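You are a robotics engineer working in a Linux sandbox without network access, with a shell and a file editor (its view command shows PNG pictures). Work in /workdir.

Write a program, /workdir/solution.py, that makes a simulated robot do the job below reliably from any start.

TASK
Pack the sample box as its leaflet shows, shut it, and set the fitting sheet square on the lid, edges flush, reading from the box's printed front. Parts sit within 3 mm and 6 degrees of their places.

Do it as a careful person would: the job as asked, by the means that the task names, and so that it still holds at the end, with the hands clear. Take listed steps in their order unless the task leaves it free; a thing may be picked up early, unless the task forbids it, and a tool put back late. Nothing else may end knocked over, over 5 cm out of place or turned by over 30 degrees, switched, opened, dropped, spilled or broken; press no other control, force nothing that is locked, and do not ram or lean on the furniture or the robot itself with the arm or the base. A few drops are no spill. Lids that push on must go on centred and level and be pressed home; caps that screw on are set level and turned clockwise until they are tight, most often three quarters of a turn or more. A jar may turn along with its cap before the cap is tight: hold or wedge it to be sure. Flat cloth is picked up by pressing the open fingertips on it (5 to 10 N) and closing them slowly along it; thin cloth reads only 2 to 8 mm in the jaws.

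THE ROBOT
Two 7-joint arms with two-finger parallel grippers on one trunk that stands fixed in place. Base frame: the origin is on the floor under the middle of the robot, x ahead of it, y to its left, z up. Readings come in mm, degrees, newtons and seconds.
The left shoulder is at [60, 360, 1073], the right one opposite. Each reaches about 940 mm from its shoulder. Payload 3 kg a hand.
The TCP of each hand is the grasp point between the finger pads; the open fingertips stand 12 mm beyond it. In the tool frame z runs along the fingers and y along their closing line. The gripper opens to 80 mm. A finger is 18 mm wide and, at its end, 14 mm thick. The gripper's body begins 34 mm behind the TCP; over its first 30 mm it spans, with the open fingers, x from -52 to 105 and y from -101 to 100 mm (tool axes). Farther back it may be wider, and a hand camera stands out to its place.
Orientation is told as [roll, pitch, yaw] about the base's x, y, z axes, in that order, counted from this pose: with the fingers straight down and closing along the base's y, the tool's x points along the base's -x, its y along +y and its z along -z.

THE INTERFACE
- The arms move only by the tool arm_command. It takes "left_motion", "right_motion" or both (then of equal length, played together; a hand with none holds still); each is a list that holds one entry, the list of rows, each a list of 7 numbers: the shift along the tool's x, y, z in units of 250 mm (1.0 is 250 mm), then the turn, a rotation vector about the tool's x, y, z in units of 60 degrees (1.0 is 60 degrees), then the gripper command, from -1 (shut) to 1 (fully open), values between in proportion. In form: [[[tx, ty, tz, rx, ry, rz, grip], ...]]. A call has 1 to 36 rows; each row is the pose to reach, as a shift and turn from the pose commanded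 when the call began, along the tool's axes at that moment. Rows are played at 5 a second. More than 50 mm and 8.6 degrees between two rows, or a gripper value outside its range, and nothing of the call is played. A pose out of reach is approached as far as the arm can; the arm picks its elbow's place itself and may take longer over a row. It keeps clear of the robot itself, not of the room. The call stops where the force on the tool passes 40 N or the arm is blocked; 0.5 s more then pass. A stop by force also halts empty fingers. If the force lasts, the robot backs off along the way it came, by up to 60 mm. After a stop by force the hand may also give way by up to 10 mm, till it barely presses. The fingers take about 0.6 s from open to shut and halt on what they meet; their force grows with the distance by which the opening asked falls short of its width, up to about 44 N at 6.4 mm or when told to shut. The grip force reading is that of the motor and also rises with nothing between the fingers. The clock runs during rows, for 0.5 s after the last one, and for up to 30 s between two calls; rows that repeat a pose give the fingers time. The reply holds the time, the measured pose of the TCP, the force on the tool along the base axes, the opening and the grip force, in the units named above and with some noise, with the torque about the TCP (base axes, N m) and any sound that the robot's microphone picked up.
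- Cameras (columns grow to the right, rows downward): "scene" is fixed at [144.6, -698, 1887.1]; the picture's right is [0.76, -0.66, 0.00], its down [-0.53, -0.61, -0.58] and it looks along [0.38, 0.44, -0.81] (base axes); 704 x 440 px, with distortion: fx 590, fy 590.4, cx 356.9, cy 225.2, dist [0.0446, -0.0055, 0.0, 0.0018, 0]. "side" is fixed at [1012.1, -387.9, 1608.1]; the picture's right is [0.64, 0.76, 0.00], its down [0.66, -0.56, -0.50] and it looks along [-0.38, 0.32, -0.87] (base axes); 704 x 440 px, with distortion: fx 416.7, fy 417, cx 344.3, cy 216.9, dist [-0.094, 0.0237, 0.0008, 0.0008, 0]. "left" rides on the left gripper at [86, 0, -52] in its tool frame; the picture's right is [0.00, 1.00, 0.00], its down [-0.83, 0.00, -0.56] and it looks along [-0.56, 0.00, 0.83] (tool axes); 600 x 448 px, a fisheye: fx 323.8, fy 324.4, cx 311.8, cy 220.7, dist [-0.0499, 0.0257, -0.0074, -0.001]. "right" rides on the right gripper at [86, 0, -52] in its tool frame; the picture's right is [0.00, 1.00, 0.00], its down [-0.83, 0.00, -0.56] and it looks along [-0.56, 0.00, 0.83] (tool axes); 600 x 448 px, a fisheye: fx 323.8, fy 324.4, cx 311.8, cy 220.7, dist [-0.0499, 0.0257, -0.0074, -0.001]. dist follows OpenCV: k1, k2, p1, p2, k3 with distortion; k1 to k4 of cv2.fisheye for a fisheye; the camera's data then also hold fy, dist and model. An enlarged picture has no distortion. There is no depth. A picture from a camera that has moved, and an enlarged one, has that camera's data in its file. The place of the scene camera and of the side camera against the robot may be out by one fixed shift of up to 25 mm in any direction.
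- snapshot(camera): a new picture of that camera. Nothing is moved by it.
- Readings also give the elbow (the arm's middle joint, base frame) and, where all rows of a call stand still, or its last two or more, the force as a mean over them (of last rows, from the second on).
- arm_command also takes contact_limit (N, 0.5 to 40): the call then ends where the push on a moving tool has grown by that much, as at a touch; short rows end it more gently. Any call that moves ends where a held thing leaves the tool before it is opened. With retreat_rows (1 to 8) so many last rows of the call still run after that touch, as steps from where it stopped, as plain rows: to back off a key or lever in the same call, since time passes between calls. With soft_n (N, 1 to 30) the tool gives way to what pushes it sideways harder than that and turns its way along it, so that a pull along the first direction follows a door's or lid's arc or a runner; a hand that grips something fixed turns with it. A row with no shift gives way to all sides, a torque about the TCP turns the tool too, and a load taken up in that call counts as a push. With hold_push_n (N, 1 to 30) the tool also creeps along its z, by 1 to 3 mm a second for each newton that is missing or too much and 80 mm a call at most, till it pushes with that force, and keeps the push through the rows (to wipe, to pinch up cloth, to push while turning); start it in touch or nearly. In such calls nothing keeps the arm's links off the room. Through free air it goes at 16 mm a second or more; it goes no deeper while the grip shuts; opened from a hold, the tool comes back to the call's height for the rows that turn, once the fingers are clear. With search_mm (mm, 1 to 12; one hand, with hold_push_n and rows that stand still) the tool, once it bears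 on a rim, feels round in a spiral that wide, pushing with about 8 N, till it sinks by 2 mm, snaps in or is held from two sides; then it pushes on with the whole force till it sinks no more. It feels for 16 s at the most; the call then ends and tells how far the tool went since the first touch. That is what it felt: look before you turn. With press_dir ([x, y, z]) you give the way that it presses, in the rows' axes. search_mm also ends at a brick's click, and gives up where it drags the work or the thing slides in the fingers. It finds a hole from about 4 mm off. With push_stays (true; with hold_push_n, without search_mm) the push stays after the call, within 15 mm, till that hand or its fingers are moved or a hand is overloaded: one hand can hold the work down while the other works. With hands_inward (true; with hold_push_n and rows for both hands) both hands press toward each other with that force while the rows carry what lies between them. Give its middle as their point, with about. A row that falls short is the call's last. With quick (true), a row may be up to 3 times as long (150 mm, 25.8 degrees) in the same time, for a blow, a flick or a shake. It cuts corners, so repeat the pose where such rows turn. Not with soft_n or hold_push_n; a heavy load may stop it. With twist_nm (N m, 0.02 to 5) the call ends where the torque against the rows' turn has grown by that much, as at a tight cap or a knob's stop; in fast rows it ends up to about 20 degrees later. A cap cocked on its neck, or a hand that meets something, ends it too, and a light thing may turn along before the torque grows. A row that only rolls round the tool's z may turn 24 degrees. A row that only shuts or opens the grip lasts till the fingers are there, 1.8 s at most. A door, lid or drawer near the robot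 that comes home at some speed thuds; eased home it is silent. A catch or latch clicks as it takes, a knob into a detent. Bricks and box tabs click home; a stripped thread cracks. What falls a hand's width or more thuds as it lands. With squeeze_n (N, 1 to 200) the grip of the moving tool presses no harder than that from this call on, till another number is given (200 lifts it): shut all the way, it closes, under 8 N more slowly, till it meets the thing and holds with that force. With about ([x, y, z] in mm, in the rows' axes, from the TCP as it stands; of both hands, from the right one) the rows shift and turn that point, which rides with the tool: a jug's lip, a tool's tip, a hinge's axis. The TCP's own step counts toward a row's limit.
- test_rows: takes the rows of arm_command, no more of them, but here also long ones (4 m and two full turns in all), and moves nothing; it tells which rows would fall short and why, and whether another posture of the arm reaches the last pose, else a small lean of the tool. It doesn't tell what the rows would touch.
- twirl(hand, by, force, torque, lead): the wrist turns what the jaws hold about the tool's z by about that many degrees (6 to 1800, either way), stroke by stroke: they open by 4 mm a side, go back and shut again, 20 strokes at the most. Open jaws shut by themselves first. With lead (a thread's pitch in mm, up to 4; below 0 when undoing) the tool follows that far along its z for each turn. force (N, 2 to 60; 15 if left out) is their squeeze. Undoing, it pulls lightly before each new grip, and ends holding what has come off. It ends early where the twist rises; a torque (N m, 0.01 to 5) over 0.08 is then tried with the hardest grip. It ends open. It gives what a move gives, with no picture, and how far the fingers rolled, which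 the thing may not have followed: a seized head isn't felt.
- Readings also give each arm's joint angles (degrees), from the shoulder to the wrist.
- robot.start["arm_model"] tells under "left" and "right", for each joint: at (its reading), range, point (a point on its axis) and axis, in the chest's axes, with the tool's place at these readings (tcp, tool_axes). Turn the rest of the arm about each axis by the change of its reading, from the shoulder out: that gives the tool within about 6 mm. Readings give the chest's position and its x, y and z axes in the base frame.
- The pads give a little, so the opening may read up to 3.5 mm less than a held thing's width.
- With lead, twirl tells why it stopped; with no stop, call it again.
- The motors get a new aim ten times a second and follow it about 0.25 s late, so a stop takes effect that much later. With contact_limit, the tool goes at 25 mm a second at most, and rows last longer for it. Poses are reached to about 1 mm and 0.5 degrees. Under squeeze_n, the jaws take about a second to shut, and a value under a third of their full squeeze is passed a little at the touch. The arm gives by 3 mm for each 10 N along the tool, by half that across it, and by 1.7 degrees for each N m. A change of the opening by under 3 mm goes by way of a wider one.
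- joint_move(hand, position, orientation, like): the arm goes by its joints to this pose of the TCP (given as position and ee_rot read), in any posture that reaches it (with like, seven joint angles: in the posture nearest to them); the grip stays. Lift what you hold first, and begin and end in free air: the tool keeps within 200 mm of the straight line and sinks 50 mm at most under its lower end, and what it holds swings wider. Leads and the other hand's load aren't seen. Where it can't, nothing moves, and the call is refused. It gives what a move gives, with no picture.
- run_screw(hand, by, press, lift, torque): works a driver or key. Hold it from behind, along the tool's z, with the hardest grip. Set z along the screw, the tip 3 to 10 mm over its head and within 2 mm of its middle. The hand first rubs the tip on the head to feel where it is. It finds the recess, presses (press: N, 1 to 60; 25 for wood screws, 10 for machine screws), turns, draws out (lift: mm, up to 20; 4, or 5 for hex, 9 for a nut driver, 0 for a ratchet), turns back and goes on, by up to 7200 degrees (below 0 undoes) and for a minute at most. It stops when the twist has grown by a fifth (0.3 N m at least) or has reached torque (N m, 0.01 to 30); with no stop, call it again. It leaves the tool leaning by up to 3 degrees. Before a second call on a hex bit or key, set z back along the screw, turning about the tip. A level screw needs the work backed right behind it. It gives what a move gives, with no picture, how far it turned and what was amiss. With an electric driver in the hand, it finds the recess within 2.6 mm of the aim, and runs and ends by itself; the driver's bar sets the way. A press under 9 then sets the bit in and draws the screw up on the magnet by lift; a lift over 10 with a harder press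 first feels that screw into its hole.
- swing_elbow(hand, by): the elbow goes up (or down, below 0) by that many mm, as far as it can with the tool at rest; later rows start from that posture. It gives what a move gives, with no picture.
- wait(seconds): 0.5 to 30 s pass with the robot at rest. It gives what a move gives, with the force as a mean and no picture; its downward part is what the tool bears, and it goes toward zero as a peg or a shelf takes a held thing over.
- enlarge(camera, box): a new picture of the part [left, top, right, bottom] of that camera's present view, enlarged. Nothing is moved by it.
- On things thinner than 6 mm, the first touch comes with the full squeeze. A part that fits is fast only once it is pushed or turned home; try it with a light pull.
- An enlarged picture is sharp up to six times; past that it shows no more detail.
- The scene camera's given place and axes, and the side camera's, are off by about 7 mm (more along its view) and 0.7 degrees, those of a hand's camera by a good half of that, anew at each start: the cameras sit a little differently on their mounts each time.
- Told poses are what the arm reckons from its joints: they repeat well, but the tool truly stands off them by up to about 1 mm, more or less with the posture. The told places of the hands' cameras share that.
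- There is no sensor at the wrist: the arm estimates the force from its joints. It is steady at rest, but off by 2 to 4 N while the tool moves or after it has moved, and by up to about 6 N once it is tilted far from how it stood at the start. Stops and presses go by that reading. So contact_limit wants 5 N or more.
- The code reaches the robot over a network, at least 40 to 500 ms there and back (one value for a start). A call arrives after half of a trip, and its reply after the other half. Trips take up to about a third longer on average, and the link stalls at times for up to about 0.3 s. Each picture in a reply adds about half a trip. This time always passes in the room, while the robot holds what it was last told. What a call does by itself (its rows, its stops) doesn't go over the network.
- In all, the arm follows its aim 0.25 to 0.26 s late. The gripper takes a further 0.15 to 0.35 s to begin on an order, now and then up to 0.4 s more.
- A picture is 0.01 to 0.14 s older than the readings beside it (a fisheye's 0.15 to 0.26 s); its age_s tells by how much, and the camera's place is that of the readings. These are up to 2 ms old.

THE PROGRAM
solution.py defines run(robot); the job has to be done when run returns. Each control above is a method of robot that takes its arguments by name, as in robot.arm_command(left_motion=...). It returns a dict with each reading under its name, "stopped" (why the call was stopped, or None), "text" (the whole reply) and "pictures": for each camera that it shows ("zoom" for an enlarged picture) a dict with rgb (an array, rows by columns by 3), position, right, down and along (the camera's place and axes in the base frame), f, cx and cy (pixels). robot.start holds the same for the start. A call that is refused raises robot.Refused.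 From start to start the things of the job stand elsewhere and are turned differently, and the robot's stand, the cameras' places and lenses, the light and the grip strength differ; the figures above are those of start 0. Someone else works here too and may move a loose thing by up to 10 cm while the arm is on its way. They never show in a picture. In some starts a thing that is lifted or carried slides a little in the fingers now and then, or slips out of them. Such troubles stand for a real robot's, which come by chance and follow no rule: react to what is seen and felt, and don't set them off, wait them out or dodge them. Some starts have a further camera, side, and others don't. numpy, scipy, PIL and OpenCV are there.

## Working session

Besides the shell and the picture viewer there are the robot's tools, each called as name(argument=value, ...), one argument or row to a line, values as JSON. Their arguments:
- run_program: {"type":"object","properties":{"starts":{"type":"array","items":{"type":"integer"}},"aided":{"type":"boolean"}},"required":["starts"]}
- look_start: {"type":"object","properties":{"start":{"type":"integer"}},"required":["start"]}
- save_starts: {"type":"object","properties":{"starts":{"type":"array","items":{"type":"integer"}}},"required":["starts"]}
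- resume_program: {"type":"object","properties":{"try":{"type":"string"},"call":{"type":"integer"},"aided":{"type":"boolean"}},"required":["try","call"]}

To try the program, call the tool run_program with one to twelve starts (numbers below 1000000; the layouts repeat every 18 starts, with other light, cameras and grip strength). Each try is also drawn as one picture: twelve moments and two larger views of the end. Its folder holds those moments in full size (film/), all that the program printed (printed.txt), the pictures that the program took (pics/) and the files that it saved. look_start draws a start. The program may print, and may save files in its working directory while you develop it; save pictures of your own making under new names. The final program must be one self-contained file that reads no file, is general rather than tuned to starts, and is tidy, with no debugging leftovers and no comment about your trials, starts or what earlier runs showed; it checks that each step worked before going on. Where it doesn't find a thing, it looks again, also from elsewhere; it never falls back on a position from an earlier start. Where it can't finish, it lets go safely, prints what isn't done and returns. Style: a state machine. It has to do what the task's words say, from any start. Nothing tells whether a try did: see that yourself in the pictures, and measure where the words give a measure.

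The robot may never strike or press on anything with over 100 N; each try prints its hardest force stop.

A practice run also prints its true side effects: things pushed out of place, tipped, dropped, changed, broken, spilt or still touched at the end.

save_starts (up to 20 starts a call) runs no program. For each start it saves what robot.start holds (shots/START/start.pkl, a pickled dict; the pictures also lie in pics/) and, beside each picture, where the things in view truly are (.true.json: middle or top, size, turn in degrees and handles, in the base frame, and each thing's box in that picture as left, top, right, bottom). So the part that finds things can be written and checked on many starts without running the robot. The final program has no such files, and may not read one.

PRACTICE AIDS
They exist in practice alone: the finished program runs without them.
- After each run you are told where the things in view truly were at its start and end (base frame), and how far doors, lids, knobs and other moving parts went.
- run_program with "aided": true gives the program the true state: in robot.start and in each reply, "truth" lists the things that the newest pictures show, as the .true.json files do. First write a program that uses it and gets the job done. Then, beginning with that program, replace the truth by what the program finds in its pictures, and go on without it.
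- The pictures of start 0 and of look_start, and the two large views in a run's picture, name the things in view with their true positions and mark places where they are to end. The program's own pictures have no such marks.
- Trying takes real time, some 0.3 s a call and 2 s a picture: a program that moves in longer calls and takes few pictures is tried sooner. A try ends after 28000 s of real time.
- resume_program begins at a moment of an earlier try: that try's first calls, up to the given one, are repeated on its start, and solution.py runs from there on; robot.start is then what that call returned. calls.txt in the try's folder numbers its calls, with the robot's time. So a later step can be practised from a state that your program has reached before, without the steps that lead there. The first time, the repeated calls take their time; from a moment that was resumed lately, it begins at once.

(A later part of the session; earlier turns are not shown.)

```bash
cd /workdir; cat src/20_things.py; cat src/50_plan.py
```

```text
# ---------------------------------------------------------------- the things

TABLE = 730.0
BOX_DEPTH, BOX_WIDTH, BOX_HEIGHT, WALL = 152.0, 214.0, 58.0, 3.0
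FOAM_TOP, POCKET_FLOOR, POCKET_PLAY, SEAT = 34.0, 25.0, 1.0, 24.3
LID_THICKNESS, LID_LIP = 2.5, 20.0
LID_TOP = BOX_HEIGHT + LID_THICKNESS
LID_OPEN, LID_AJAR = 150.0, 22.0
SHEET_LENGTH, SHEET_WIDTH, SHEET_THICKNESS = 210.0, 148.0, 1.0
REST_SIZE = 145.0, 85.0, 35.0
LEAFLET_LEAN = 20.0
RACK_HEADS = {"blue": -93, "green": -31, "red": 31, "yellow": 93}

ANY, DARKER, LIGHTER = np.zeros(3), -unit(np.ones(3)), unit(np.ones(3))
LESS_OLIVE = unit(np.array([-0.7, -1.0, 0.2]))


def edge(points, along, across, tint=ANY):
    """Edge samples: a point, the edge's way, the way across it and how the colour changes that way."""
    return np.stack(np.broadcast_arrays(points, along, across, tint), 1).astype(float)


def stroke(start, end, across, tint=ANY, spacing=3.0):
    start, end = np.array(start, float), np.array(end, float)
    length = np.linalg.norm(end - start)
    count = int(np.clip(length / spacing, 3, 24))
    inset = min(2.5, length / 5) / length
    return edge(start + np.outer(np.linspace(inset, 1 - inset, count), end - start), unit(end - start), across, tint)


def rectangle(x, y, z, half_x, half_y, tint=ANY, spacing=3.0):
    corners = np.array([[1, -1, 0], [1, 1, 0], [-1, 1, 0], [-1, -1, 0]])
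    points = corners * [half_x, half_y, 0] + [x, y, z]
    return np.concatenate([stroke(points[i - 1], points[i], (corners[i - 1] + corners[i]) / 2, tint, spacing)
                           for i in range(4)])


def circle(x, y, z, radius, count, tint=ANY):
    angles = np.arange(count) * 360.0 / count
    out = np.stack([cos(angles), sin(angles), 0 * angles], 1)
    return edge(out * radius + [x, y, z], np.cross([0, 0, 1], out), out, tint)


def facing(edges, eye):
    """How far the upright face under each sample is turned to the eye, as a cosine."""
    return (unit(eye - edges[:, 0]) * edges[:, 2]).sum(1)


def cuboid_edges(half, eye):
    """The outline and the creases of a cuboid; a crease beside a face seen edge-on is left out."""
    found = []
    for along in range(3):
        for signs in ((1, 1), (1, -1), (-1, 1), (-1, -1)):
            normals = np.delete(np.eye(3), along, 0) * np.array(signs)[:, None]
            middle, reach = normals.sum(0) * half, np.eye(3)[along] * half
            low, high = sorted(normals @ unit(eye - middle))
            if low < 0 < high or low > 0.1:
                found.append(stroke(middle - reach, middle + reach, normals.sum(0)))
    return found


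def block_edges(half, eye):
    """A show block's steel body and its two end caps, which are a little lower and narrower."""
    x, y, z = half
    body, drop = 0.72 * x + 0.15, 0.45
    caps = np.concatenate(cuboid_edges(half - [0, 0.4, drop], eye + [0, 0, drop]))
    caps[:, 0, 2] -= drop
    found = [caps[(np.abs(caps[:, 0, 0]) > body) | (caps[:, 0, 2] < 0) | (eye[2] <= z)]]
    side = np.sign(eye[1]) * y
    if unit(eye - [0, side, 0])[1] * np.sign(side) > 0.5:
        found += [stroke((end * body, side, -z), (end * body, side, z), (end, 0, 0)) for end in (1, -1)]
    return found + [rectangle(0, 0, z, body, y - 0.15)] * int(eye[2] > z)


def pack_edges(half, eye):
    """The pack is a carton, a shade smaller than its nominal size."""
    return cuboid_edges(half - [0.35, 0.35, 0.2], eye)


def pot_edges(half, eye):
    """A pot's lid and, below it, the body, which is a little narrower and bevelled at its foot."""
    radius, _, z = half
    lid, foot = circle(0, 0, z, radius - 0.2, 40), circle(0, 0, 3.0 - z, radius - 0.55, 24)
    found = [lid if eye[2] > z else lid[facing(lid, eye) > 0.15],
             foot[facing(foot, eye) > 0.15] if eye[2] > -z else circle(0, 0, -z, radius - 1.9, 32)]
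    if abs(unit(eye)[2]) < cos(45):
        bearing, aside = np.degrees([np.arctan2(eye[1], eye[0]), np.arccos(radius / np.hypot(*eye[:2]))])
        for out in (turn(z=bearing + side * aside)[:3, 0] for side in (1, -1)):
            found.append(stroke(out * (radius - 0.55) - UP * z, out * (radius - 0.2) + UP * z, out, spacing=1.5))
    return found


def rail_edges(half, eye):
    """The rail's head, its narrower foot, and the tapers that lead to its end faces."""
    x, y, z = half
    halves = [cuboid(np.eye(4), (5.1 - x, x - 5.1), (-width, width), (0, height)) for width, height in ((y, z), (0.8 * y, -z))]
    found = []
    for pose, size in halves:
        edges = np.concatenate(cuboid_edges(size, eye - place_of(pose)))
        edges[:, 0] += place_of(pose)
        found.append(edges)
    tip = 0.75 * z
    for end in (x, -x):
        found += [stroke((end, -width, height), (end, width, height), (end / x, 0, height / tip), spacing=2.0)
                  for width, height in ((tip, tip), (0.8 * tip, -tip))]
        found += [stroke((end, side * tip, 0), (end, side * tip, tip), (end / x, side, 0)) for side in (1, -1)]
    edges = np.concatenate(found)
    solids = [(pose, size - 0.15) for pose, size in halves] + [(np.eye(4), np.array([x - 0.15, 0.8 * tip, tip]))]
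    (_, aside, up), lengthwise = edges[:, 0].T, edges[:, 1, 0] != 0
    faint = (up == 0) & (np.abs(aside) < y) | (up < tip) & ~lengthwise & (unit(eye)[2] > 0.5)
    return [edges[~screened(eye, edges[:, 0], solids) & ~faint]]


def patch(x, y, half_x, half_y):
    return (np.abs(x) <= half_x) & (np.abs(y) <= half_y)


@dataclass(frozen=True)
class Part:
    """A part to pack. Its frame lies in its middle, with x along it and z up.

    depth is how far the fingertips reach down its sides on the way into the box, squeeze how hard they hold.
    """
    name: str
    shape: str
    colour: str
    size: tuple
    pocket: tuple
    depth: float
    squeeze: float
    cap: float = 0.0
    holes: tuple = ()
    bore: float = 0.0

    @property
    def half(self):
        return np.array(self.size) / 2

    @property
    def round(self):
        return self.shape == "pot"

    @property
    def rests(self):
        """The ways in which it can lie, upright first."""
        return [turn(), turn(x=180), turn(y=90)] + [turn(y=-90), turn(x=90), turn(x=-90)] * (not self.round)

    def turns(self, pose):
        """How many quarter turns between the jaws it takes to set it upright."""
        up = pose[2, :3]
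        axis = np.abs(up).argmax()
        if axis == 2:
            return 0 if up[2] > 0 else 2
        return 1 if self.size[1 - axis] <= WIDEST_GRASP else 2

    def grounded(self, attitude):
        """Its pose in this attitude with its lowest point at height 0."""
        up = attitude[2, :3]
        return shift(z=np.abs([np.hypot(*up[:2]), 0, up[2]] if self.round else up) @ self.half) @ attitude

    def seat(self, above=0.0):
        """Its place in the box's frame."""
        return shift(*self.pocket, SEAT + self.half[2] + above) @ turn(z=90)

    def outline(self, eye):
        z = self.half[2]
        found = {"pot": pot_edges, "rail": rail_edges, "block": block_edges, "pack": pack_edges}[self.shape](self.half, eye)
        if eye[2] > z:
            found += [circle(*hole, z, self.bore / 2, 8, LIGHTER) for hole in self.holes]
        return np.concatenate(found)

    def pattern(self, rest):
        """For each of its colours, where that shows from above in this rest and where it must not."""
        half_x, half_y, _ = np.abs(rest[:3, :3]) @ self.half
        lengthwise = abs(rest[0, 0]) > 0.5

        def pattern(x, y):
            beyond = np.hypot(x, y) - half_x if self.round and lengthwise else np.maximum(np.abs(x) - half_x, np.abs(y) - half_y)
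            body, around = beyond < -0.5, (beyond > 2) & (beyond < 9)
            if not (self.cap and lengthwise):
                return {self.colour: (body, around)}
            middle = body & (np.abs(x) < half_x - self.cap)
            return {self.colour: (body & ~middle, middle | around), "steel": (middle, around)}
        return pattern

    def painted(self, pose):
        """Points that have its own colour and lie uppermost in this pose, from one end to the other."""
        spans = (np.linspace(0.7 - size / 2, size / 2 - 0.7, min(int(size / 1.5), 30)) for size in self.size)
        points = np.stack(np.meshgrid(*spans, indexing="ij"), -1).reshape(-1, 3)
        if self.round:
            points = points[np.hypot(points[:, 0], points[:, 1]) < self.half[0] - 0.5]
        elif self.cap:
            points = points[np.abs(points[:, 0]) > self.half[0] - self.cap]
        points = carry(pose, points)
        return points[points[:, 2] > points[:, 2].max() - 1.2]


def show_block(name, colour, size, pocket, depth):
    length, width, _ = size
    holes = tuple((0.22 * length * x, 0.33 * width * y) for x in (1, -1) for y in (1, -1))
    return Part(name, "block", colour, size, pocket, depth, 200, 0.14 * length, holes, 0.1 * width)


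PARTS = (
    Part("rail", "rail", "steel", (140, 20, 20), (46, 0), 8, 200, holes=((-44.8, 0), (0, 0), (44.8, 0)), bore=5.6),
    show_block("small block", "green", (38, 26, 20), (0, -72), 10),
    show_block("medium block", "blue", (50, 34, 23), (0, -13), 8),
    show_block("large block", "red", (62, 44, 26), (0, 58), 9),
    Part("white pot", "pot", "white", (26, 26, 26), (-47, -62), 12, 25),
    Part("orange pack", "pack", "orange", (50, 28, 24), (-49, 0), 11, 25),
    Part("yellow pot", "pot", "yellow", (32, 32, 28), (-47, 62), 11, 25),
)


def lid_frame(angle):
    """The lid's frame in the box's: x runs from the hinge to the free edge, z out of the inner face."""
    return shift(BOX_DEPTH / 2, 0, BOX_HEIGHT) @ turn(y=angle - 180)


def lid_cuboids(box, angle):
    lid, across = box @ lid_frame(angle), (-BOX_WIDTH / 2, BOX_WIDTH / 2)
    return [cuboid(lid, (0, BOX_DEPTH), across, (-LID_THICKNESS, 0)),
            cuboid(lid, (BOX_DEPTH - 7, BOX_DEPTH - 3), np.multiply(across, 0.95), (0, LID_LIP))]


def lid_outline(eye):
    """The lid's free edges, in its own frame."""
    x, y = BOX_DEPTH, BOX_WIDTH / 2
    near = 0.0 if eye[2] > 0 else -LID_THICKNESS
    far = -LID_THICKNESS - near
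    found = []
    for start, end, out in (((0, y), (x, y), (0, 1)), ((0, -y), (x, -y), (0, -1)), ((x, -y), (x, y), (1, 0))):
        z = far if (eye[:2] - start) @ out > 0 else near
        found.append(stroke((*start, z), (*end, z), (*out, 0), LIGHTER))
    return np.concatenate(found)


def shut_box_outline(eye):
    """The edges where the shut lid ends against the white walls or the bench, and the walls' feet."""
    top, seam, foot = (rectangle(0, 0, z, BOX_DEPTH / 2, BOX_WIDTH / 2, tint)
                       for z, tint in ((LID_TOP, LIGHTER), (BOX_HEIGHT, LIGHTER), (0, ANY)))
    return np.concatenate([top[facing(top, eye) <= 0], seam[facing(seam, eye) > 0], foot[facing(foot, eye) > 0.15]])


def sheet_outline(_):
    return rectangle(0, 0, 0, SHEET_LENGTH / 2, SHEET_WIDTH / 2, DARKER)


def plain_pattern(colour, half_x, half_y):
    def pattern(x, y):
        return {colour: (patch(x, y, half_x, half_y), patch(x, y, half_x + 14, half_y + 14) & ~patch(x, y, half_x + 3, half_y + 3))}
    return pattern


def box_cuboids(box, shrink=0.0):
    """The four walls and the foam."""
    x, y, up = BOX_DEPTH / 2 - shrink, BOX_WIDTH / 2 - shrink, (0, BOX_HEIGHT - shrink)
    wall = WALL - 2 * shrink
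    return [cuboid(box, (-x, x), (-y, y), (0, FOAM_TOP - shrink))] + [
        solid for side in (1, -1) for solid in (cuboid(box, (side * x, side * (x - wall)), (-y, y), up),
                                                cuboid(box, (-x, x), (side * y, side * (y - wall)), up))]


def box_outline(eye, empty):
    """The clear edges of the open box, given the parts whose pockets are empty."""
    x, y, found = BOX_DEPTH / 2, BOX_WIDTH / 2, []
    for part in empty:
        along, across, _ = part.half + POCKET_PLAY
        top, floor = (circle(*part.pocket, z, across, 24, LESS_OLIVE) if part.round else
                      rectangle(*part.pocket, z, across, along, LESS_OLIVE, 4.5) for z in (FOAM_TOP, POCKET_FLOOR))
        found += [top[facing(top, eye) > 0.02], floor[facing(floor, eye) < -0.02]]
    foam = rectangle(0, 0, FOAM_TOP, x - WALL, y - WALL, LIGHTER)
    inner = rectangle(0, 0, BOX_HEIGHT, x - WALL, y - WALL, LIGHTER)
    outer = rectangle(0, 0, BOX_HEIGHT, x, y, DARKER)
    return np.concatenate(found + [foam[facing(foam, eye) < -0.05], inner[facing(inner, eye) > 0.03],
                                   outer[facing(outer, eye) < -0.03]])


def box_pattern(x, y):
    pockets = np.any([patch(x - part.pocket[0], y - part.pocket[1], *part.half[1::-1]) for part in PARTS], 0)
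    inside, whole = (patch(x, y, BOX_DEPTH / 2 + more, BOX_WIDTH / 2 + more) for more in (-WALL, 15))
    return {"black": (inside & ~pockets, pockets | whole & ~inside)}


@dataclass(frozen=True)
class Fixture:
    """A thing that stands beside the work.

    Its pattern of colours, so wide, lies at this height somewhere in the zone; within its surroundings
    nothing but its cuboids stands on the bench.
    """
    pattern: callable
    radius: float
    height: float
    zone: tuple
    outline: callable
    cuboids: callable
    surroundings: tuple


def rack_pattern(x, y):
    rings = {colour: np.abs(np.hypot(x - at, y) - 16) < 3.5 for colour, at in RACK_HEADS.items()}
    return {colour: (ring, np.abs(np.hypot(x - RACK_HEADS[colour], y) - 16) > 8) for colour, ring in rings.items()}


def rack_outline(eye):
    top = rectangle(0, 0, 66, 125, 27, spacing=6.0)
    return np.concatenate([top[facing(top, eye) > 0]] + [circle(at, 0, 86, 20, 20) for at in RACK_HEADS.values()])


def rack_cuboids(pose):
    """The wooden block, the tool heads in it, and the posts of the dock behind it."""
    return [cuboid(pose, (-125, 125), (-27, 27), (0, 66)), cuboid(pose, (-110, 110), (-19, 19), (0, 86)),
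            cuboid(pose, (-125, 150), (-190, -60), (0, 92))]


def leaflet_pattern(x, y):
    paper, around = patch(x - 14, y, 12, 205), patch(x, y, 26, 245) & ~patch(x - 30, y, 34, 222)
    return {"steel": (paper, around), "bench": (around, paper)}


def leaflet_outline(_):
    sides = [stroke((0, side * 210, 0), (100 * sin(LEAFLET_LEAN), side * 210, 100 * cos(LEAFLET_LEAN)), (0, side, 0), DARKER)
             for side in (1, -1)]
    return np.concatenate(sides + [stroke((0, y, 0), (0, y + 140, 0), (-1, 0, 0), DARKER) for y in (-210, -70, 70)])


def leaflet_cuboids(pose):
    return [cuboid(pose @ turn(y=LEAFLET_LEAN), (-3, 150), (-212, 212), (0, 283))]


FIXTURES = (Fixture(rack_pattern, 130, 86, ((-260, 400), (-640, -200)), rack_outline, rack_cuboids, ((-190, 175), (-190, 90))),
            Fixture(leaflet_pattern, 250, 0, ((100, 480), (-460, 460)), leaflet_outline, leaflet_cuboids, ((-90, 190), (-300, 300))))


def finger_cuboids(tool, opening):
    steps = ((9, 0, 14, -8, TIP), (10, 5, 20, -15, -5), (11, 10, 27, -38, -15))
    return [cuboid(tool, (-x, x), (side * (opening / 2 + inner), side * (opening / 2 + outer)), (back, front))
            for x, inner, outer, back, front in steps for side in (1, -1)]
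< truncated lines 340-454 >
...if part.round:
        level = np.degrees(np.arctan2(pose[2, 1], pose[2, 0]))
        yaws = range(0, 180, 15) if abs(pose[2, 2]) > cos(8) else [level]
        lines = [(pose @ turn(z=yaw), 1) for yaw in yaws]
    else:
        lines = [(pose, axis) for axis in range(3) if part.size[axis] <= WIDEST_GRASP and abs(pose[2, axis]) < sin(40)]
    for (lying, axis), way in product(lines, (1, -1)):
        frame, across = shift(*place_of(pose)), way * lying[:3, axis]
        along = unit(np.cross(across, UP))
        frame[:3, :3] = np.transpose([along, across, np.cross(along, across)])
        yield frame, inverse(frame) @ lying @ turn(z=180 * (part.round and way < 0)), part.size[axis]


def stances(part, hold, span, spare=0.0):
    """The attitudes in which a held part can be let go on the bench, with the rests that it then tips into, best first.

    With something to spare, they still serve when the part sits a little differently in the fingers.
    """
    hand, found = hand_spheres(round(min(span + RELEASE_SWING, FULL_OPENING))), []
    for rest in part.rests:
        half = np.abs(rest[:3, :3]) @ part.half
        steepest = max(0.75 * np.degrees(np.arctan2(half[:2].min(), half[2])) - 3 - 3 * spare, 0)
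        spins = (turn(z=yaw) for yaw in range(0, 360, 90 if part.round else 360))
        for spin, slant in product(spins, sorted(range(-30, 31, 3), key=abs)):
            line = (rest @ spin @ inverse(hold))[:3, 1]
            if abs(slant) > steepest or abs(line[2]) > sin(40):
                continue
            stance = part.grounded(turn(*slant * line) @ rest @ spin)
            tool = stance @ inverse(hold)
            if tool[2, 2] < -cos(62 - 3 * spare) and (hand[:, :3] @ tool[2, :3] - hand[:, 3]).min() + tool[2, 3] > 2 + spare:
                found.append((part.turns(rest), len(found), stance, part.grounded(rest @ spin)))
                break
    return [entry[2:] for entry in sorted(found)]


class Planner:
    """Chooses grasps, places and routes that keep an arm clear of the scene."""

    def __init__(self, scene, arm):
        self.scene, self.arm = scene, arm
        self.verdicts, self.blocked = {}, []

    def room(self, but=(), lid=None):
        """The scene without these parts and with the lid at this angle; while it is ajar, the left hand holds it."""
        scene, lid = self.scene, self.scene.lid if lid is None else lid
        keeper = cage_cuboids(scene.box) if lid == LID_AJAR else []
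        return Room(box_cuboids(scene.box) + lid_cuboids(scene.box, lid) + keeper + scene.part_cuboids(but)
                    + scene.sheet_cuboids() + scene.fixtures, scene.ground)

    def shunned(self, tool):
        """Whether the hand has met something unforeseen on its way to about this pose."""
        return any(np.all(np.less(gap(tool, blocked), (20, 12))) for blocked in self.blocked)

    def clearance(self, room, tool, opening, load=()):
        return room.clearance(arm_spheres(self.arm, tool, opening, load))

    def peeks(self, part):
        """Poses from which the camera sees a doubtful part aslant and from close by, from one side after the other."""
        scene, arm = self.scene, self.arm
        for wind in (-45, 45, 135, -135):
            point, room, screens = place_of(scene.doubtful[part]), self.room(), scene.screens([part])
            yaw = arm.middle_yaw(tool_pose(point)) + wind
            for slant, distance in ((35, 190), (35, 250), (24, 210), (24, 290), (8, 260)):
                tool = arm.viewpoint(point + distance * (turn(z=yaw) @ turn(y=-slant))[:3, 2], yaw, slant)
                if self.clearance(room, tool, FULL_OPENING) > 15 and not screened(place_of(tool @ arm.mount), point, screens):
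                    yield tool
                    break

    def way_out(self, room, tool, jaws, hold, part, margin):
        """A direction in which the hand can come and leave, with and without the part, or None."""
        if self.clearance(room, tool, jaws) < margin:
            return None
        load = [(hold, part.half - margin - 1)]
        for out in (UP, -tool[:3, 2]):
            poses = [shift(*back * out) @ tool for back in (8, 18, 30, 42, STAND_OFF)]
            if self.arm.reaches(poses[-1]) and all(self.clearance(room, pose, jaws, load) > margin for pose in poses):
                return out
        return None

    def grasp_options(self, part, pose, easy, square):
        """Grasps in reach, the most natural first, as (tool, hold, span). Jaws that do not meet a part squarely turn it.

        A tumbled part is taken aslant near an upper edge, so that the hand can turn far before it meets the bench.
        """
        options, turning = [], square and part.turns(pose) > 0
        pitches = range(-48, 49, 6) if turning else (0, 8, -8, 16, -16) + (24, -24, 36, -36, 48, -48) * (not easy)
        rolls, skews = (5, -5, 10, -10, 16, -16, 23, -23), (15, -15, 28, -28) * (not part.round)
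        slants = [(0, 0)] + ([(roll, 0) for roll in rolls] + [(0, skew) for skew in skews]) * (not square)
        for frame, lying, span in closing_frames(part, pose):
            end, top = (np.min(part.half / np.maximum(np.abs(lying[axis, :3]), 1e-6)) for axis in (0, 2))
            if turning:
                alongs, heights = ([6] if part.round and abs(lying[axis, 2]) < 0.5 else [far - 22] if far > 50 else
                                   [far - 2, far - 5, far - 8] for axis, far in ((0, end), (2, top)))
                points = product([side * along for along in alongs for side in (1, -1)], heights)
            else:
                alongs = [0] + [side * far for far in (20, 35, 50) for side in (1, -1) if far < end - 15 and not square]
                points = product(alongs, [top + TIP - depth for depth in {part.depth, max(part.depth - 4, 7), 13}])
            wind = abs(self.arm.wind(frame @ FINGERS_DOWN))
            for (along, height), pitch, (roll, skew) in product(points, pitches, slants):
                depth = top + TIP - height
                if depth > 0.5 * abs(roll) + 5:
                    cost = (abs(abs(pitch) - 45) + abs(along) - end - depth if turning else
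                            abs(pitch) + 3 * abs(roll) + 2 * abs(skew) + abs(along) + abs(depth - part.depth))
                    options.append((cost + wind / 10, len(options), frame, lying, span, (along, 0, height), pitch, roll, skew))
        for _, _, frame, lying, span, point, pitch, roll, skew in sorted(options):
            tool = frame @ tool_pose(point, skew, pitch, roll)
            if self.arm.reaches(tool, 125 if easy else 145):
                yield tool, inverse(tool_pose(point, 0, pitch, roll / 2)) @ lying, span

    def advances(self, part, pose, hold, span):
        """Whether this hold takes an upright part into its pocket, or a tumbled one nearer to upright."""
        turns = part.turns(pose)
        key = part, turns, *np.rint(hold[:3] * [20, 20, 20, 1]).ravel()
        if key not in self.verdicts:
            self.verdicts[key] = (any(part.turns(rest) < turns for _, rest in stances(part, hold, span, 1.0)) if turns
                                  else self.packing(part, hold, span) is not None)
        return self.verdicts[key]

    def clear_grasp(self, part, pose, room, option, play, margin):
        """The grasp with this play between the jaws and the part, if it keeps the margin from everything else."""
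        tool, hold, span = option
        slant = np.linalg.norm((inverse(tool) @ pose @ inverse(hold))[[0, 2], 1]) * (not part.round) + abs(tool[2, 1]) / 2
        jaws = min(span / np.sqrt(1 - slant ** 2) + 2 * play + 22 * slant, FULL_OPENING)
        out = self.way_out(room, tool, jaws, hold, part, margin)
        if out is not None and Room([(hold, part.half)]).distances(body_spheres()[:, :3]).min() > 4 and not self.shunned(tool):
            return Grasp(tool, hold, span, jaws, out)
        return None

    def grasps(self, part, pose, room, easy=False):
        """The grasps that are clear: first those that advance the job, and roomy ones before tight ones."""
        for advancing in (True,) if easy else (True, False):
            tight = []
            for option in self.grasp_options(part, pose, easy, advancing):
                grasp = self.clear_grasp(part, pose, room, option, 4.5, 2.0)
                if grasp and (not advancing or self.advances(part, pose, *option[1:])):
                    roomy = self.clear_grasp(part, pose, room, option, 8.0, 5.0)
                    if roomy:
                        yield roomy
                    elif not easy:
                        tight.append(grasp)
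                    if len(tight) > 60:
                        break
            yield from tight

    def best_grasp(self, part, but=(), lid=None):
        return next(self.grasps(part, self.scene.loose[part], self.room([part, *but], lid)), None)

    def dragging(self, part, lid=None):
        """Where to press the shut fingertips on a part that no grasp gets at, and how to slide it out, or None."""
        scene, pose = self.scene, self.scene.loose[part]
        room, height = self.room([part], lid), np.abs(pose[2, :3]) @ part.half
        alongs = (0, 30, -30, 55, -55) if part.shape == "rail" else (0,)
        pitches = (0, -15, 15) + (-30, 30, -45) * (not part.round)
        presses = [tool_pose(carry(pose, (along, 0, 0)) + UP * height, yaw, pitch) @ shift(9 * np.sign(pitch), 0, -TIP)
                   for pitch, along, yaw in product(pitches, alongs, range(0, 360, 15))]
        presses = [tool for tool in presses if self.arm.reaches(tool, 125)
                   and all(self.clearance(room, shift(z=up) @ tool, 0) > 4 for up in (0, 25, STAND_OFF))]
        body = skin([(pose, part.half)], 8)[:, :3]
        margin = min(room.distances(body).min() - 1, 6.0)
        for length, way in product((30, 50, 75, 100, 130) if presses else (), range(0, 360, 20)):
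            slides = [shift(far * cos(way), far * sin(way)) for far in np.linspace(0, length, 8)]
            if not scene.ground.on_bench(place_of(slides[-1] @ pose)) or any(
                    room.distances(carry(slide, body)).min() < margin for slide in slides):
                continue
            if all(any(self.grasps(part, slide @ pose, room, True)) for slide in slides[-2:]):
                for tool in presses:
                    if all(self.arm.reaches(slide @ tool) and self.clearance(room, slide @ tool, 0) > 4 for slide in slides):
                        return tool, slides[-1]
        return None

    def packing(self, part, hold, span):
        """Where in the box's frame to let the part go: as deep in its pocket as leaves the jaws room to open.

        The hand leans toward the front where it has to: the rail lies close to the back wall, and a pocket may lie far off.
        """
        scene, depth, rail = self.scene, FOAM_TOP - SEAT, part.shape == "rail"
        earlier = [(scene.box @ other.seat(), other.half) for other in PARTS[:PARTS.index(part)]]
        room = Room(box_cuboids(scene.box) + lid_cuboids(scene.box, LID_OPEN) + earlier + scene.part_cuboids((part, *scene.packed)))
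        options = []
        for yaw, lean, sink in product(range(0, 360, 90 if part.round else 180), (10, 12) if rail else (0, 4), (8, 7, 6, 5, 4, 3)):
            pivot = shift(*part.pocket, FOAM_TOP - sink / 2)
            aim = pivot @ turn(y=-lean) @ inverse(pivot) @ part.seat(depth - sink) @ turn(z=yaw)
            tool = scene.box @ aim @ inverse(hold)
            if self.arm.reaches(tool, 135) and tool[2, 2] < -cos(28) and not self.shunned(tool):
                aside = np.linalg.norm((tool @ self.arm.mount)[:2, 3] - scene.box[:2, 3])
                options.append((lean * (1 if rail else 3) - 1.5 * sink + aside / 20, len(options), aim, tool))
        for opening, margin in ((span, 1.0),) if rail else ((span + RELEASE_SWING, 0.5), (span + RELEASE_SWING, -0.8)):
            for _, _, aim, tool in sorted(options):
                if self.clearance(room, tool, opening) > margin and all(
                        self.clearance(room, shift(z=up) @ tool, span) > 0.5 for up in (0, 10, 20)):
                    return aim
        return None

    def parking(self, part, hold, span):
        """A way to set the part down where it hinders no other and is easy to take up again, and how it will lie; or None."""
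        scene, jaws = self.scene, min(span + RELEASE_SWING, FULL_OPENING)
        room, later = self.room([part]), self.room([part], LID_OPEN)
        points = plane(scene.box, *PARKING_ZONE, 0.0, 15.0).reshape(-1, 3)
        points = points[np.argsort(np.linalg.norm(points - place_of(self.arm.pose), axis=1))]
        space = later.distances(points + 10 * UP)
        body, surround = (skin([(np.eye(4), part.half + more)], 12)[:, :3] for more in (0, 25 * (part in scene.upset)))
        wanted = [self.best_grasp(other) for other in PARTS if other in scene.loose]
        reserved = [arm_spheres(self.arm, grasp.tool, grasp.jaws)[:, :3] for grasp in wanted if grasp]
        here = yaw_of(self.arm.pose)
        for (stance, rest), (free, kept, easy) in product(stances(part, hold, span), (
                (38, reserved, True), (24, reserved, True), (14, reserved, True), (14, reserved[:1], True), (14, [], False))):
            least = wrap(here - yaw_of(stance @ inverse(hold)))
            for point, yaw in product(points[space > free + 10], sorted(range(-180, 180, 30), key=abs)):
                spot = shift(*point) @ turn(z=least + yaw)
                pose, tool = spot @ rest, spot @ stance @ inverse(hold)
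                if not self.arm.reaches(tool, 125) or self.shunned(tool) or not scene.ground.on_bench(carry(pose, surround)):
                    continue
                if later.distances(carry(pose, body)).min() < free or any(
                        Room([(pose, part.half)]).distances(spheres).min() < 9 for spheres in kept):
                    continue
                out = self.way_out(room, tool, jaws, hold, part, 2.0)
                if out is not None and (not easy or any(self.grasps(part, pose, later, True))) and self.arm.can_follow([tool]):
                    return Grasp(tool, hold, span, jaws, out), pose
        return None

    def route(self, goal, opening, load=()):
        """Stops that lead to the goal: up, across at the lowest height that is clear, and down."""
        arm, room = self.arm, self.room()
        margin = min(12.0, *(self.clearance(room, pose, opening, load) - 1 for pose in (arm.pose, goal)))
        for height in np.arange(min(arm.pose[2, 3], goal[2, 3]), max(goal[2, 3], CRUISE) + 40, 20):
            stops = [arm.drawn_in(shift(z=height - pose[2, 3]) @ pose, pose) if height > pose[2, 3] else None
                     for pose in (arm.pose, goal)]
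            stops = [stop for stop in stops if stop is not None] + [goal]
            if all(self.clearance(room, pose, opening, load) > margin for pose in arm.way(stops, 15.0, 8.0)):
                break
        return stops
```

```bash
cd /workdir; sed -n 325,345p src/20_things.py; echo ------; sed -n 1,112p src/50_plan.py
```

```text
    return np.concatenate(sides + [stroke((0, y, 0), (0, y + 140, 0), (-1, 0, 0), DARKER) for y in (-210, -70, 70)])


def leaflet_cuboids(pose):
    return [cuboid(pose @ turn(y=LEAFLET_LEAN), (-3, 150), (-212, 212), (0, 283))]


FIXTURES = (Fixture(rack_pattern, 130, 86, ((-260, 400), (-640, -200)), rack_outline, rack_cuboids, ((-190, 175), (-190, 90))),
            Fixture(leaflet_pattern, 250, 0, ((100, 480), (-460, 460)), leaflet_outline, leaflet_cuboids, ((-90, 190), (-300, 300))))


def finger_cuboids(tool, opening):
    steps = ((9, 0, 14, -8, TIP), (10, 5, 20, -15, -5), (11, 10, 27, -38, -15))
    return [cuboid(tool, (-x, x), (side * (opening / 2 + inner), side * (opening / 2 + outer)), (back, front))
            for x, inner, outer, back, front in steps for side in (1, -1)]


def palm_cuboids(tool):
    """The gripper's body and the block on its back."""
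    return [cuboid(tool, (-20, 20), (-94, 94), (-42, -34)), cuboid(tool, (-22, 22), (-101, 101), (-110, -41)),
            cuboid(tool, (-52, -22), (-18, 18), (-74, -37))]
------
# ---------------------------------------------------------------- planning

CRUISE = TABLE + 260.0
STAND_OFF = 55.0
PARKING_ZONE = (-195.0, 240.0), (-360.0, 300.0)
RELEASE_SWING = 15.0  # by this much the jaws spring open as they let go
FOREARM = (0, 0), (45, 0), (85, 0), (80, 70), (70, 140), (20, 200), (0, 260)
CAGE_RADIUS, CAGE_OVERLAP, CAGE_PLAY = 108.0, 17.0, 7.0
CAGE_YAW, CAGE_PITCH, CAGE_ROLLS = 115.0, 63.0, (-40.0, 20.0)


def skin(cuboids, spacing, radius=0.0):
    """Spheres, as rows of x, y, z and radius, on the faces of the cuboids."""
    found = []
    for pose, half in cuboids:
        grid = np.stack(np.meshgrid(*(np.linspace(-1, 1, int(2 * size / spacing) + 2) for size in half)), -1).reshape(-1, 3)
        found.append(carry(pose, grid[np.abs(grid).max(1) == 1] * half))
    points = np.concatenate(found)
    return np.c_[points, np.full(len(points), radius)]


def body_cuboids(tool):
    camera = [cuboid(tool, (64, 107), (-15, 15), (-75, -32)), cuboid(tool, (22, 64), (-6, 6), (-95, -60))]
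    leads = [cuboid(tool, (-15, 15), (-104, 104), (-130, -110)), cuboid(tool, (-25, 25), (-88, 88), (-158, -120))]
    return palm_cuboids(tool) + camera + leads


@lru_cache(maxsize=None)
def body_spheres():
    flange = [[0, 0, -back, radius] for back, radius in ((115, 38), (140, 47), (165, 50), (200, 56), (235, 56))]
    return np.concatenate([skin(body_cuboids(np.eye(4)), 14, 1.5), flange])


@lru_cache(maxsize=None)
def hand_spheres(opening):
    levels = np.arange(TIP, -38, -3.0)
    thickness = np.interp(-levels, (-TIP, 11, 15, 20), (14, 18.6, 21, 27))
    fingers = [[x, side * (opening / 2 + share * thick), z, 0] for z, thick in zip(levels, thickness)
               for side, x, share in product((1, -1), (-9.5, 0, 9.5), np.linspace(0, 1, 7 if z == TIP else 3))
               if x or share == 1 or z == TIP]
    return np.concatenate([fingers, body_spheres()])


def arm_spheres(arm, tool, opening, load=()):
    """Spheres that stand for the hand, what it holds, the wrist and the forearm, which bulges on its inner side."""
    hand = np.concatenate([hand_spheres(round(opening * 2) / 2)] + [skin([solid], 10) for solid in load])
    wrist = arm.wrist(tool)
    inward = unit(arm.shoulder - wrist)
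    inner = -arm.side * unit(np.cross(tool[:3, 2], inward))
    rising = unit(inward + [0, 0, 0.5])
    links = [[*(wrist + aside * inner + up * rising), 51.0] for aside, up in FOREARM]
    return np.concatenate([np.c_[carry(tool, hand[:, :3]), hand[:, 3]], links])


class Room:
    """What an arm must keep clear of."""

    def __init__(self, cuboids, ground=None):
        self.ground = ground
        self.back = np.array([inverse(pose) for pose, _ in cuboids])
        self.halves = np.array([half for _, half in cuboids])

    def distances(self, points):
        local = points @ self.back[:, :3, :3].transpose(0, 2, 1) + self.back[:, None, :3, 3]
        beyond = np.abs(local) - self.halves[:, None]
        distances = (np.linalg.norm(np.maximum(beyond, 0), axis=-1) + np.minimum(beyond.max(-1), 0)).min(0)
        return np.minimum(distances, self.ground.distance(points) - 3) if self.ground else distances

    def clearance(self, spheres):
        """The bench top's height is known so well that a hair above it counts as room."""
        above = (spheres[:, 2] - spheres[:, 3]).min() - TABLE
        return min((self.distances(spheres[:, :3]) - spheres[:, 3]).min(), above + 4 * (above > 1.5))


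@dataclass
class Grasp:
    """A way to hold a part: the tool's pose, the part's pose in the tool, and the way out from there."""
    tool: np.ndarray
    hold: np.ndarray
    span: float
    jaws: float
    out: np.ndarray

    @property
    def stand_off(self):
        return shift(*STAND_OFF * self.out) @ self.tool


def cage(box, angle):
    """The left tool's pose with the lid's side edge between its fingers, and an opening that never pinches the lid."""
    lid = box @ lid_frame(angle)
    tool = turn_of(box) @ tool_pose((0, 0, 0), CAGE_YAW, CAGE_PITCH)
    tool = tool @ turn(z=-np.clip(np.degrees(np.arctan2(*lid[:3, 2] @ tool[:3, :2])), *CAGE_ROLLS))
    aslant = np.abs(lid[:3, 2] @ tool[:3, :3])
    opening = (aslant @ [FINGER_WIDTH, 0, CAGE_OVERLAP] + LID_THICKNESS) / aslant[1] + CAGE_PLAY
    point = carry(lid, (CAGE_RADIUS, (BOX_WIDTH - CAGE_OVERLAP) / 2, -LID_THICKNESS / 2))
    return shift(*point) @ tool @ shift(z=CAGE_OVERLAP / 2 - TIP), opening


def cage_cuboids(box):
    """The left hand while it holds the lid ajar, with some room round it."""
    tool, opening = cage(box, LID_AJAR)
    wrist = [cuboid(tool, (-50, 50), (-50, 50), (-150, -100)), cuboid(tool, (-100, 100), (-100, 100), (-300, -150))]
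    return [(pose, half + 8) for pose, half in finger_cuboids(tool, opening) + body_cuboids(tool) + wrist]


def closing_frames(part, pose):
    """The lines on which the jaws can close: an upright frame with y along it, the part's pose in that, and its span."""
    if part.round:
        level = np.degrees(np.arctan2(pose[2, 1], pose[2, 0]))
        yaws = range(0, 180, 15) if abs(pose[2, 2]) > cos(8) else [level]
        lines = [(pose @ turn(z=yaw), 1) for yaw in yaws]
```

```bash
cd /workdir; sed -n 1,330p src/60_job.py
```

```text
# ---------------------------------------------------------------- the job

# Views: the camera's x, y and height, the tool's yaw, and the slant of the line of sight.
FIRST_VIEWS = ((430, -130, 450, 0, 22), (470, 60, 470, 0, 25), (470, -300, 470, 0, 25))
PART_VIEWS = ((-70, -280, 330, 10, 10), (50, -330, 330, 90, 20), (180, -250, 350, 160, 0), (110, -80, 340, 195, 8))
SLANTED_BOX_VIEW, BOX_VIEW, FRONT_VIEW = (0, 20, 330, -45, 22), (-60, -20, 350, 0, 15), (-170, 0, 320, 0, 35)
CLOSE_BOX_VIEW, SHEET_VIEW = (-40, 0, 250, 0, 10), (-150, 185, 260, -50, 36)
LID_VIEWS = {"right": (140, -210, 340, 100, 25), "left": (10, 130, 340, 10, 12)}
BEHIND_VIEWS = ((190, -190, 340, 110, 25), (210, -50, 360, 150, 0))
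LEFT_VIEWS = ((-80, 10, 330, 10, 12), (-90, 230, 330, 0, 12), (20, 300, 330, -90, 18), (130, 170, 340, -175, 5))

PECKS = 0.0, 0.0, -1.0, 1.0, -1.8, 1.8

# Scooping: the sheet's tilt, the fingers' slope and their opening, from under the edge to the grip.
SCOOP = ((2, 40, 80), (6, 33, 70), (10, 26, 56), (14, 20, 40), (18, 19, 20), (20, 20, 8), (20, 20, 0))
UNSCOOP = ((17, 17, 8), (13, 20, 40), (10, 26, 66), (8.5, 36, 80))
SCOOP_SLOPE, SCOOP_INSET, PAD_BACK = 42.0, 8.0, 8.0
SCOOP_POSTURE = [40.0, 8.0, -28.0, 137.0, -116.0, 18.0, 46.0]
SHEET_RUN_ON = 18.0


def scoop_pose(sheet, pivot, skew, sheet_tilt, slope, opening):
    """The tool with its lower pad under the end of a sheet that tilts about a line at this x.

    A skewed hand takes the sheet near its corner, which would otherwise touch the palm.
    """
    arm = pivot + SHEET_LENGTH / 2 - SCOOP_INSET
    touch = shift(pivot - arm * cos(sheet_tilt), -1.3 * skew, arm * sin(sheet_tilt) - SHEET_THICKNESS)
    slant = turn(y=sheet_tilt) @ turn(z=skew) @ turn(y=slope - sheet_tilt - 90)
    return sheet @ touch @ slant @ tool_pose((0, 0, 0), -90) @ shift(0, opening / 2, PAD_BACK)


class Job:
    """The state machine. Each state is a method that returns the next one."""

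    def __init__(self, robot):
        self.robot = robot
        self.scene = Scene()
        self.right, self.left = (Arm(robot, name) for name in HANDS)
        self.planners = {arm: Planner(self.scene, arm) for arm in (self.right, self.left)}
        self.arm = self.right
        self.attempts = Counter()
        self.part = self.hold = self.span = None
        self.sheet_hold = None
        self.holding_lid = self.sheet_set = False

    @property
    def planner(self):
        return self.planners[self.arm]

    def run(self):
        state = self.survey
        try:
            while state:
                state = state()
        except (Trouble, self.robot.Refused) as trouble:
            print("Stopped:", trouble)
            self.let_go()
        for arm in (self.right, self.left):
            self.park(arm)
        self.report()

    def attempt(self, what, limit):
        self.attempts[what] += 1
        if self.attempts[what] > limit:
            raise Trouble(f"could not {what}")

    def report(self):
        left_over = [f"pack the {part.name}" for part in PARTS if part not in self.scene.packed]
        left_over += ["shut the lid"] * bool(self.scene.lid) + ["set the sheet on the lid"] * (not self.sheet_set)
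        print("Not done: " + ", ".join(left_over) if left_over else "Done.")

    # Moving about and looking

    def soar(self, arm, goal, jaws):
        """Rises above everything and goes to a pose that is as high."""
        rise = CRUISE - arm.pose[2, 3]
        if rise > 30:
            arm.move(shift(z=rise) @ arm.pose)
        return arm.move(goal, jaws=jaws)

    def park(self, arm):
        goal = arm.viewpoint(np.array([330, 400 * arm.side, TABLE + 420]), 0, tilt(arm.mount))
        for _ in range(2):
            if gap(arm.pose, goal)[0] > 30:
                self.soar(arm, goal, arm.jaws)
        return gap(arm.pose, goal)[0] < 100

    def make_room(self, arm):
        """Only one arm at a time moves over the bench."""
        if not self.holding_lid and not self.park(self.left if arm is self.right else self.right):
            raise Trouble("one arm is in the way of the other")

    def fly(self, arm, goal):
        self.make_room(arm)
        return self.soar(arm, goal, FULL_OPENING)

    def travel(self, arm, goal, jaws=None, load=()):
        self.make_room(arm)
        opening = arm.opening if jaws is None else max(jaws, arm.opening)
        return arm.move(*self.planners[arm].route(goal, opening, load), jaws=jaws, step=25.0 if load else 40.0)

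    def look(self, arm):
        """Takes a picture and brings the scene up to date with it."""
        view = arm.picture()
        if arm is self.arm and self.hold is not None:
            view.blinds.append((arm.pose @ self.hold, self.part.half + 2))
        view.shows_box = self.scene.take_in(view)
        if self.scene.ground:
            self.scene.review(view)
        return view

    def look_from(self, arm, spot, frame=None):
        frame = self.scene.box if frame is None else frame
        self.fly(arm, arm.viewpoint(carry(frame, spot[:3]), heading(frame) + spot[3], spot[4]))
        return self.look(arm)

    def find_box(self):
        for spot in FIRST_VIEWS:
            view = self.look_from(self.right, spot, shift(z=TABLE))
            if view.shows_box:
                return view
        raise Trouble("the box is not to be seen")

    def take_stock(self, views):
        """Looks for every part that is unaccounted for, and maps the ground."""
        for part in self.missing():
            self.scene.find_part(part, views)
        for view in views:
            self.scene.map_ground(view)

    def missing(self):
        return [part for part in PARTS if part not in {**self.scene.packed, **self.scene.loose, **self.scene.doubtful}]

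    def measure_lid(self, arm):
        for spot in (LID_VIEWS[arm.name], FRONT_VIEW):
            angle = self.scene.lid_angle(self.look_from(arm, spot))
            if angle is not None:
                self.scene.lid = 0.0 if angle < 2.0 else LID_OPEN if angle > LID_OPEN - 10 else angle
                return self.scene.lid
        raise Trouble("the lid is not to be seen")

    def find_sheet(self, views):
        """Looks for the sheet on its rest, on the shut lid and on the bench."""
        heights = [REST_SIZE[2]] + [LID_TOP] * (not self.scene.lid) + [0.0]
        self.scene.sheet = None
        if not any(self.scene.find_sheet(views, height + SHEET_THICKNESS) for height in heights):
            return False
        if self.sheet_lies_at(REST_SIZE[2]):
            self.scene.rest = self.scene.sheet @ shift(z=-SHEET_THICKNESS - REST_SIZE[2] / 2)
        return True

    def sheet_lies_at(self, height):
        return abs(self.scene.sheet[2, 3] - TABLE - height) < 6

    # States: taking stock

    def survey(self):
        views = [self.find_box()] + [self.look_from(self.right, spot) for spot in (SLANTED_BOX_VIEW, *PART_VIEWS)]
        left_views = [self.look_from(self.left, spot) for spot in LEFT_VIEWS]
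        for fixture in FIXTURES:
            self.scene.find_fixture(fixture, views + left_views)
        self.find_sheet(left_views)
        self.take_stock(views + left_views)
        return self.choose

    def tactic(self, part, lid):
        """The state, arm and part with which to get at this part, with the lid at this angle, or None."""
        planners = [planner for arm, planner in self.planners.items() if arm is self.right or lid == LID_OPEN]
        for planner in planners:
            if planner.best_grasp(part, lid=lid):
                return self.pick, planner.arm, part
        near = [other for other, pose in self.scene.loose.items()
                if other is not part and gap(pose, self.scene.loose[part])[0] < 130]
        for planner, other in product(planners, near):
            if planner.best_grasp(other, lid=lid) and planner.best_grasp(part, [other], lid):
                return self.pick, planner.arm, other
        return next(((self.drag, planner.arm, part) for planner in planners if planner.dragging(part, lid)), None)

    def choose(self):
        """Decides which part to take up next and how, and whether the lid has to make way for it."""
        scene = self.scene
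        waiting = [part for part in PARTS if part not in scene.packed]
        if scene.doubtful:
            return self.examine
        if not waiting:
            return self.inspect
        for planner in self.planners.values():
            planner.verdicts.clear()
        if self.holding_lid:
            tactics = (self.tactic(part, LID_AJAR) for part in waiting if part in scene.loose and not self.tactic(part, LID_OPEN))
            state, self.arm, self.part = next(filter(None, tactics), (self.open_lid, self.right, None))
            return state
        self.part = waiting[0]
        if self.part in scene.loose:
            tactic = self.tactic(self.part, LID_OPEN)
            if tactic:
                state, self.arm, self.part = tactic
                return state
            if self.tactic(self.part, LID_AJAR):
                return self.hold_lid
            del scene.loose[self.part]
        return self.search

    def search(self):
        """Looks over the bench again; a part that is nowhere on it lies under the lid."""
        self.attempt(f"find the {self.part.name} where a hand can take it", 5)
        views = []
        for spot in (*PART_VIEWS, BOX_VIEW):
            views.append(self.look_from(self.right, spot))
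            if self.scene.find_part(self.part, views[-1:]):
                break
        self.take_stock(views)
        return self.hold_lid if self.part in self.missing() and not self.holding_lid else self.choose

    def examine(self):
        """Looks at a doubtful part from several sides, until it is clear where it lies and which way up."""
        arm, scene = self.right, self.scene
        part = next(iter(scene.doubtful))
        self.attempt(f"make out how the {part.name} lies", 20)
        views, guesses, weight = [], [], 0.0

        def likeliest():
            return max((scene.weigh(part, guess, views) for guess in guesses), key=lambda verdict: verdict[0])

        for tool in self.planners[arm].peeks(part):
            self.travel(arm, tool, FULL_OPENING)
            views.append(self.look(arm))
            guesses += scene.guesses(part, views[-1])
            if guesses:
                arm.enlarge(views[-1], carry(likeliest()[2], CORNERS * part.half))
                weight, marked, pose = likeliest()
                if weight:
                    scene.doubtful[part] = pose
                if marked and part.shape != "rail":
                    break
        scene.settle(part, weight > 0)
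        return self.choose

    # States: the lid

    def take_lid(self):
        """Takes the lid's side edge loosely between the left fingers; tells whether that worked."""
        arm, scene = self.left, self.scene
        self.look_from(arm, LID_VIEWS["left"])
        box, (pose, opening) = scene.box, cage(scene.box, scene.lid)
        if self.travel(arm, shift(*40 * box[:3, 1]) @ pose, opening + 30):
            self.look(arm)
            self.holding_lid = gap(box, scene.box)[0] < 5 and arm.move(pose, step=15.0, contact_limit=8) and arm.grip(opening)
            if not self.holding_lid:
                self.leave_lid()
        return self.holding_lid

    def lead_lid(self, to):
        scene = self.scene
        poses, openings = zip(*(cage(scene.box, angle) for angle in np.linspace(scene.lid, to, int(abs(to - scene.lid) / 4) + 2)))
        self.left.play(poses, openings)
        scene.lid = to
        scene.doubt_box(2.0)

    def leave_lid(self):
        arm = self.left
        arm.move(shift(*40 * self.scene.box[:3, 1]) @ arm.pose, step=10.0)
        arm.move(shift(z=90) @ arm.pose)
        self.holding_lid = False

    def lay_lid_back(self):
        self.park(self.right)
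        self.lead_lid(LID_OPEN - 2)
        self.left.grip(self.left.jaws + 25)
        self.leave_lid()
        self.scene.lid = LID_OPEN

    def hold_lid(self):
        """Holds the lid ajar with the left hand, so that the right one gets at what lay under it."""
        self.attempt("get at what lies under the lid", 5)
        if self.take_lid():
            self.lead_lid(LID_AJAR)
            self.take_stock([self.look_from(self.right, spot) for spot in BEHIND_VIEWS])
        return self.choose

    def open_lid(self):
        self.attempt("open the lid again", 7)
        if self.holding_lid or self.take_lid():
            self.lay_lid_back()
        if not self.measure_lid(self.left):
            raise Trouble("the lid fell shut")
        return self.choose if self.scene.lid == LID_OPEN else self.open_lid

    def shut_lid(self):
        self.attempt("shut the lid", 3)
        if self.take_lid():
            self.lead_lid(LID_AJAR)
            self.leave_lid()
            self.scene.lid = 0.0
        return self.shut_lid if self.measure_lid(self.left) > LID_AJAR else self.press_lid

    def press_lid(self):
        """Presses the lid home near its front edge."""
        arm, scene = self.left, self.scene
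        self.attempt("press the lid home", 3)
        home = scene.box @ tool_pose((25 - BOX_DEPTH / 2, 0, LID_TOP + TIP))
        if self.travel(arm, shift(z=15 + BOX_DEPTH * sin(scene.lid)) @ home, 0.0):
            arm.move(shift(z=-6) @ home, step=3.0, contact_limit=12)
            arm.move(shift(z=40) @ home, step=15.0)
        return self.press_lid if self.measure_lid(arm) else self.locate_sheet

    # States: the parts

    def pick(self):
        arm, part, scene = self.arm, self.part, self.scene
        self.attempt(f"pick up the {part.name}", 16)
        arm.raise_elbow()
        for _ in range(3):
            planned = scene.loose[part]
            grasp = next((grasp for grasp in self.planner.grasps(part, planned, self.planner.room([part]))
                          if arm.can_follow([grasp.stand_off, grasp.tool])), None)
            if grasp is None or not self.travel(arm, grasp.stand_off, grasp.jaws):
                del scene.loose[part]
                break
            view = self.look(arm)
            if part not in scene.loose:
                break
            moved = scene.loose[part] @ inverse(planned)
            tool = view.aim(moved @ grasp.tool)
            if gap(tool, grasp.tool)[0] < 3 and self.planner.clearance(self.planner.room([part]), tool, grasp.jaws) > 1:
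                return self.close_on(grasp, tool)
        return self.choose

    def drag(self):
```

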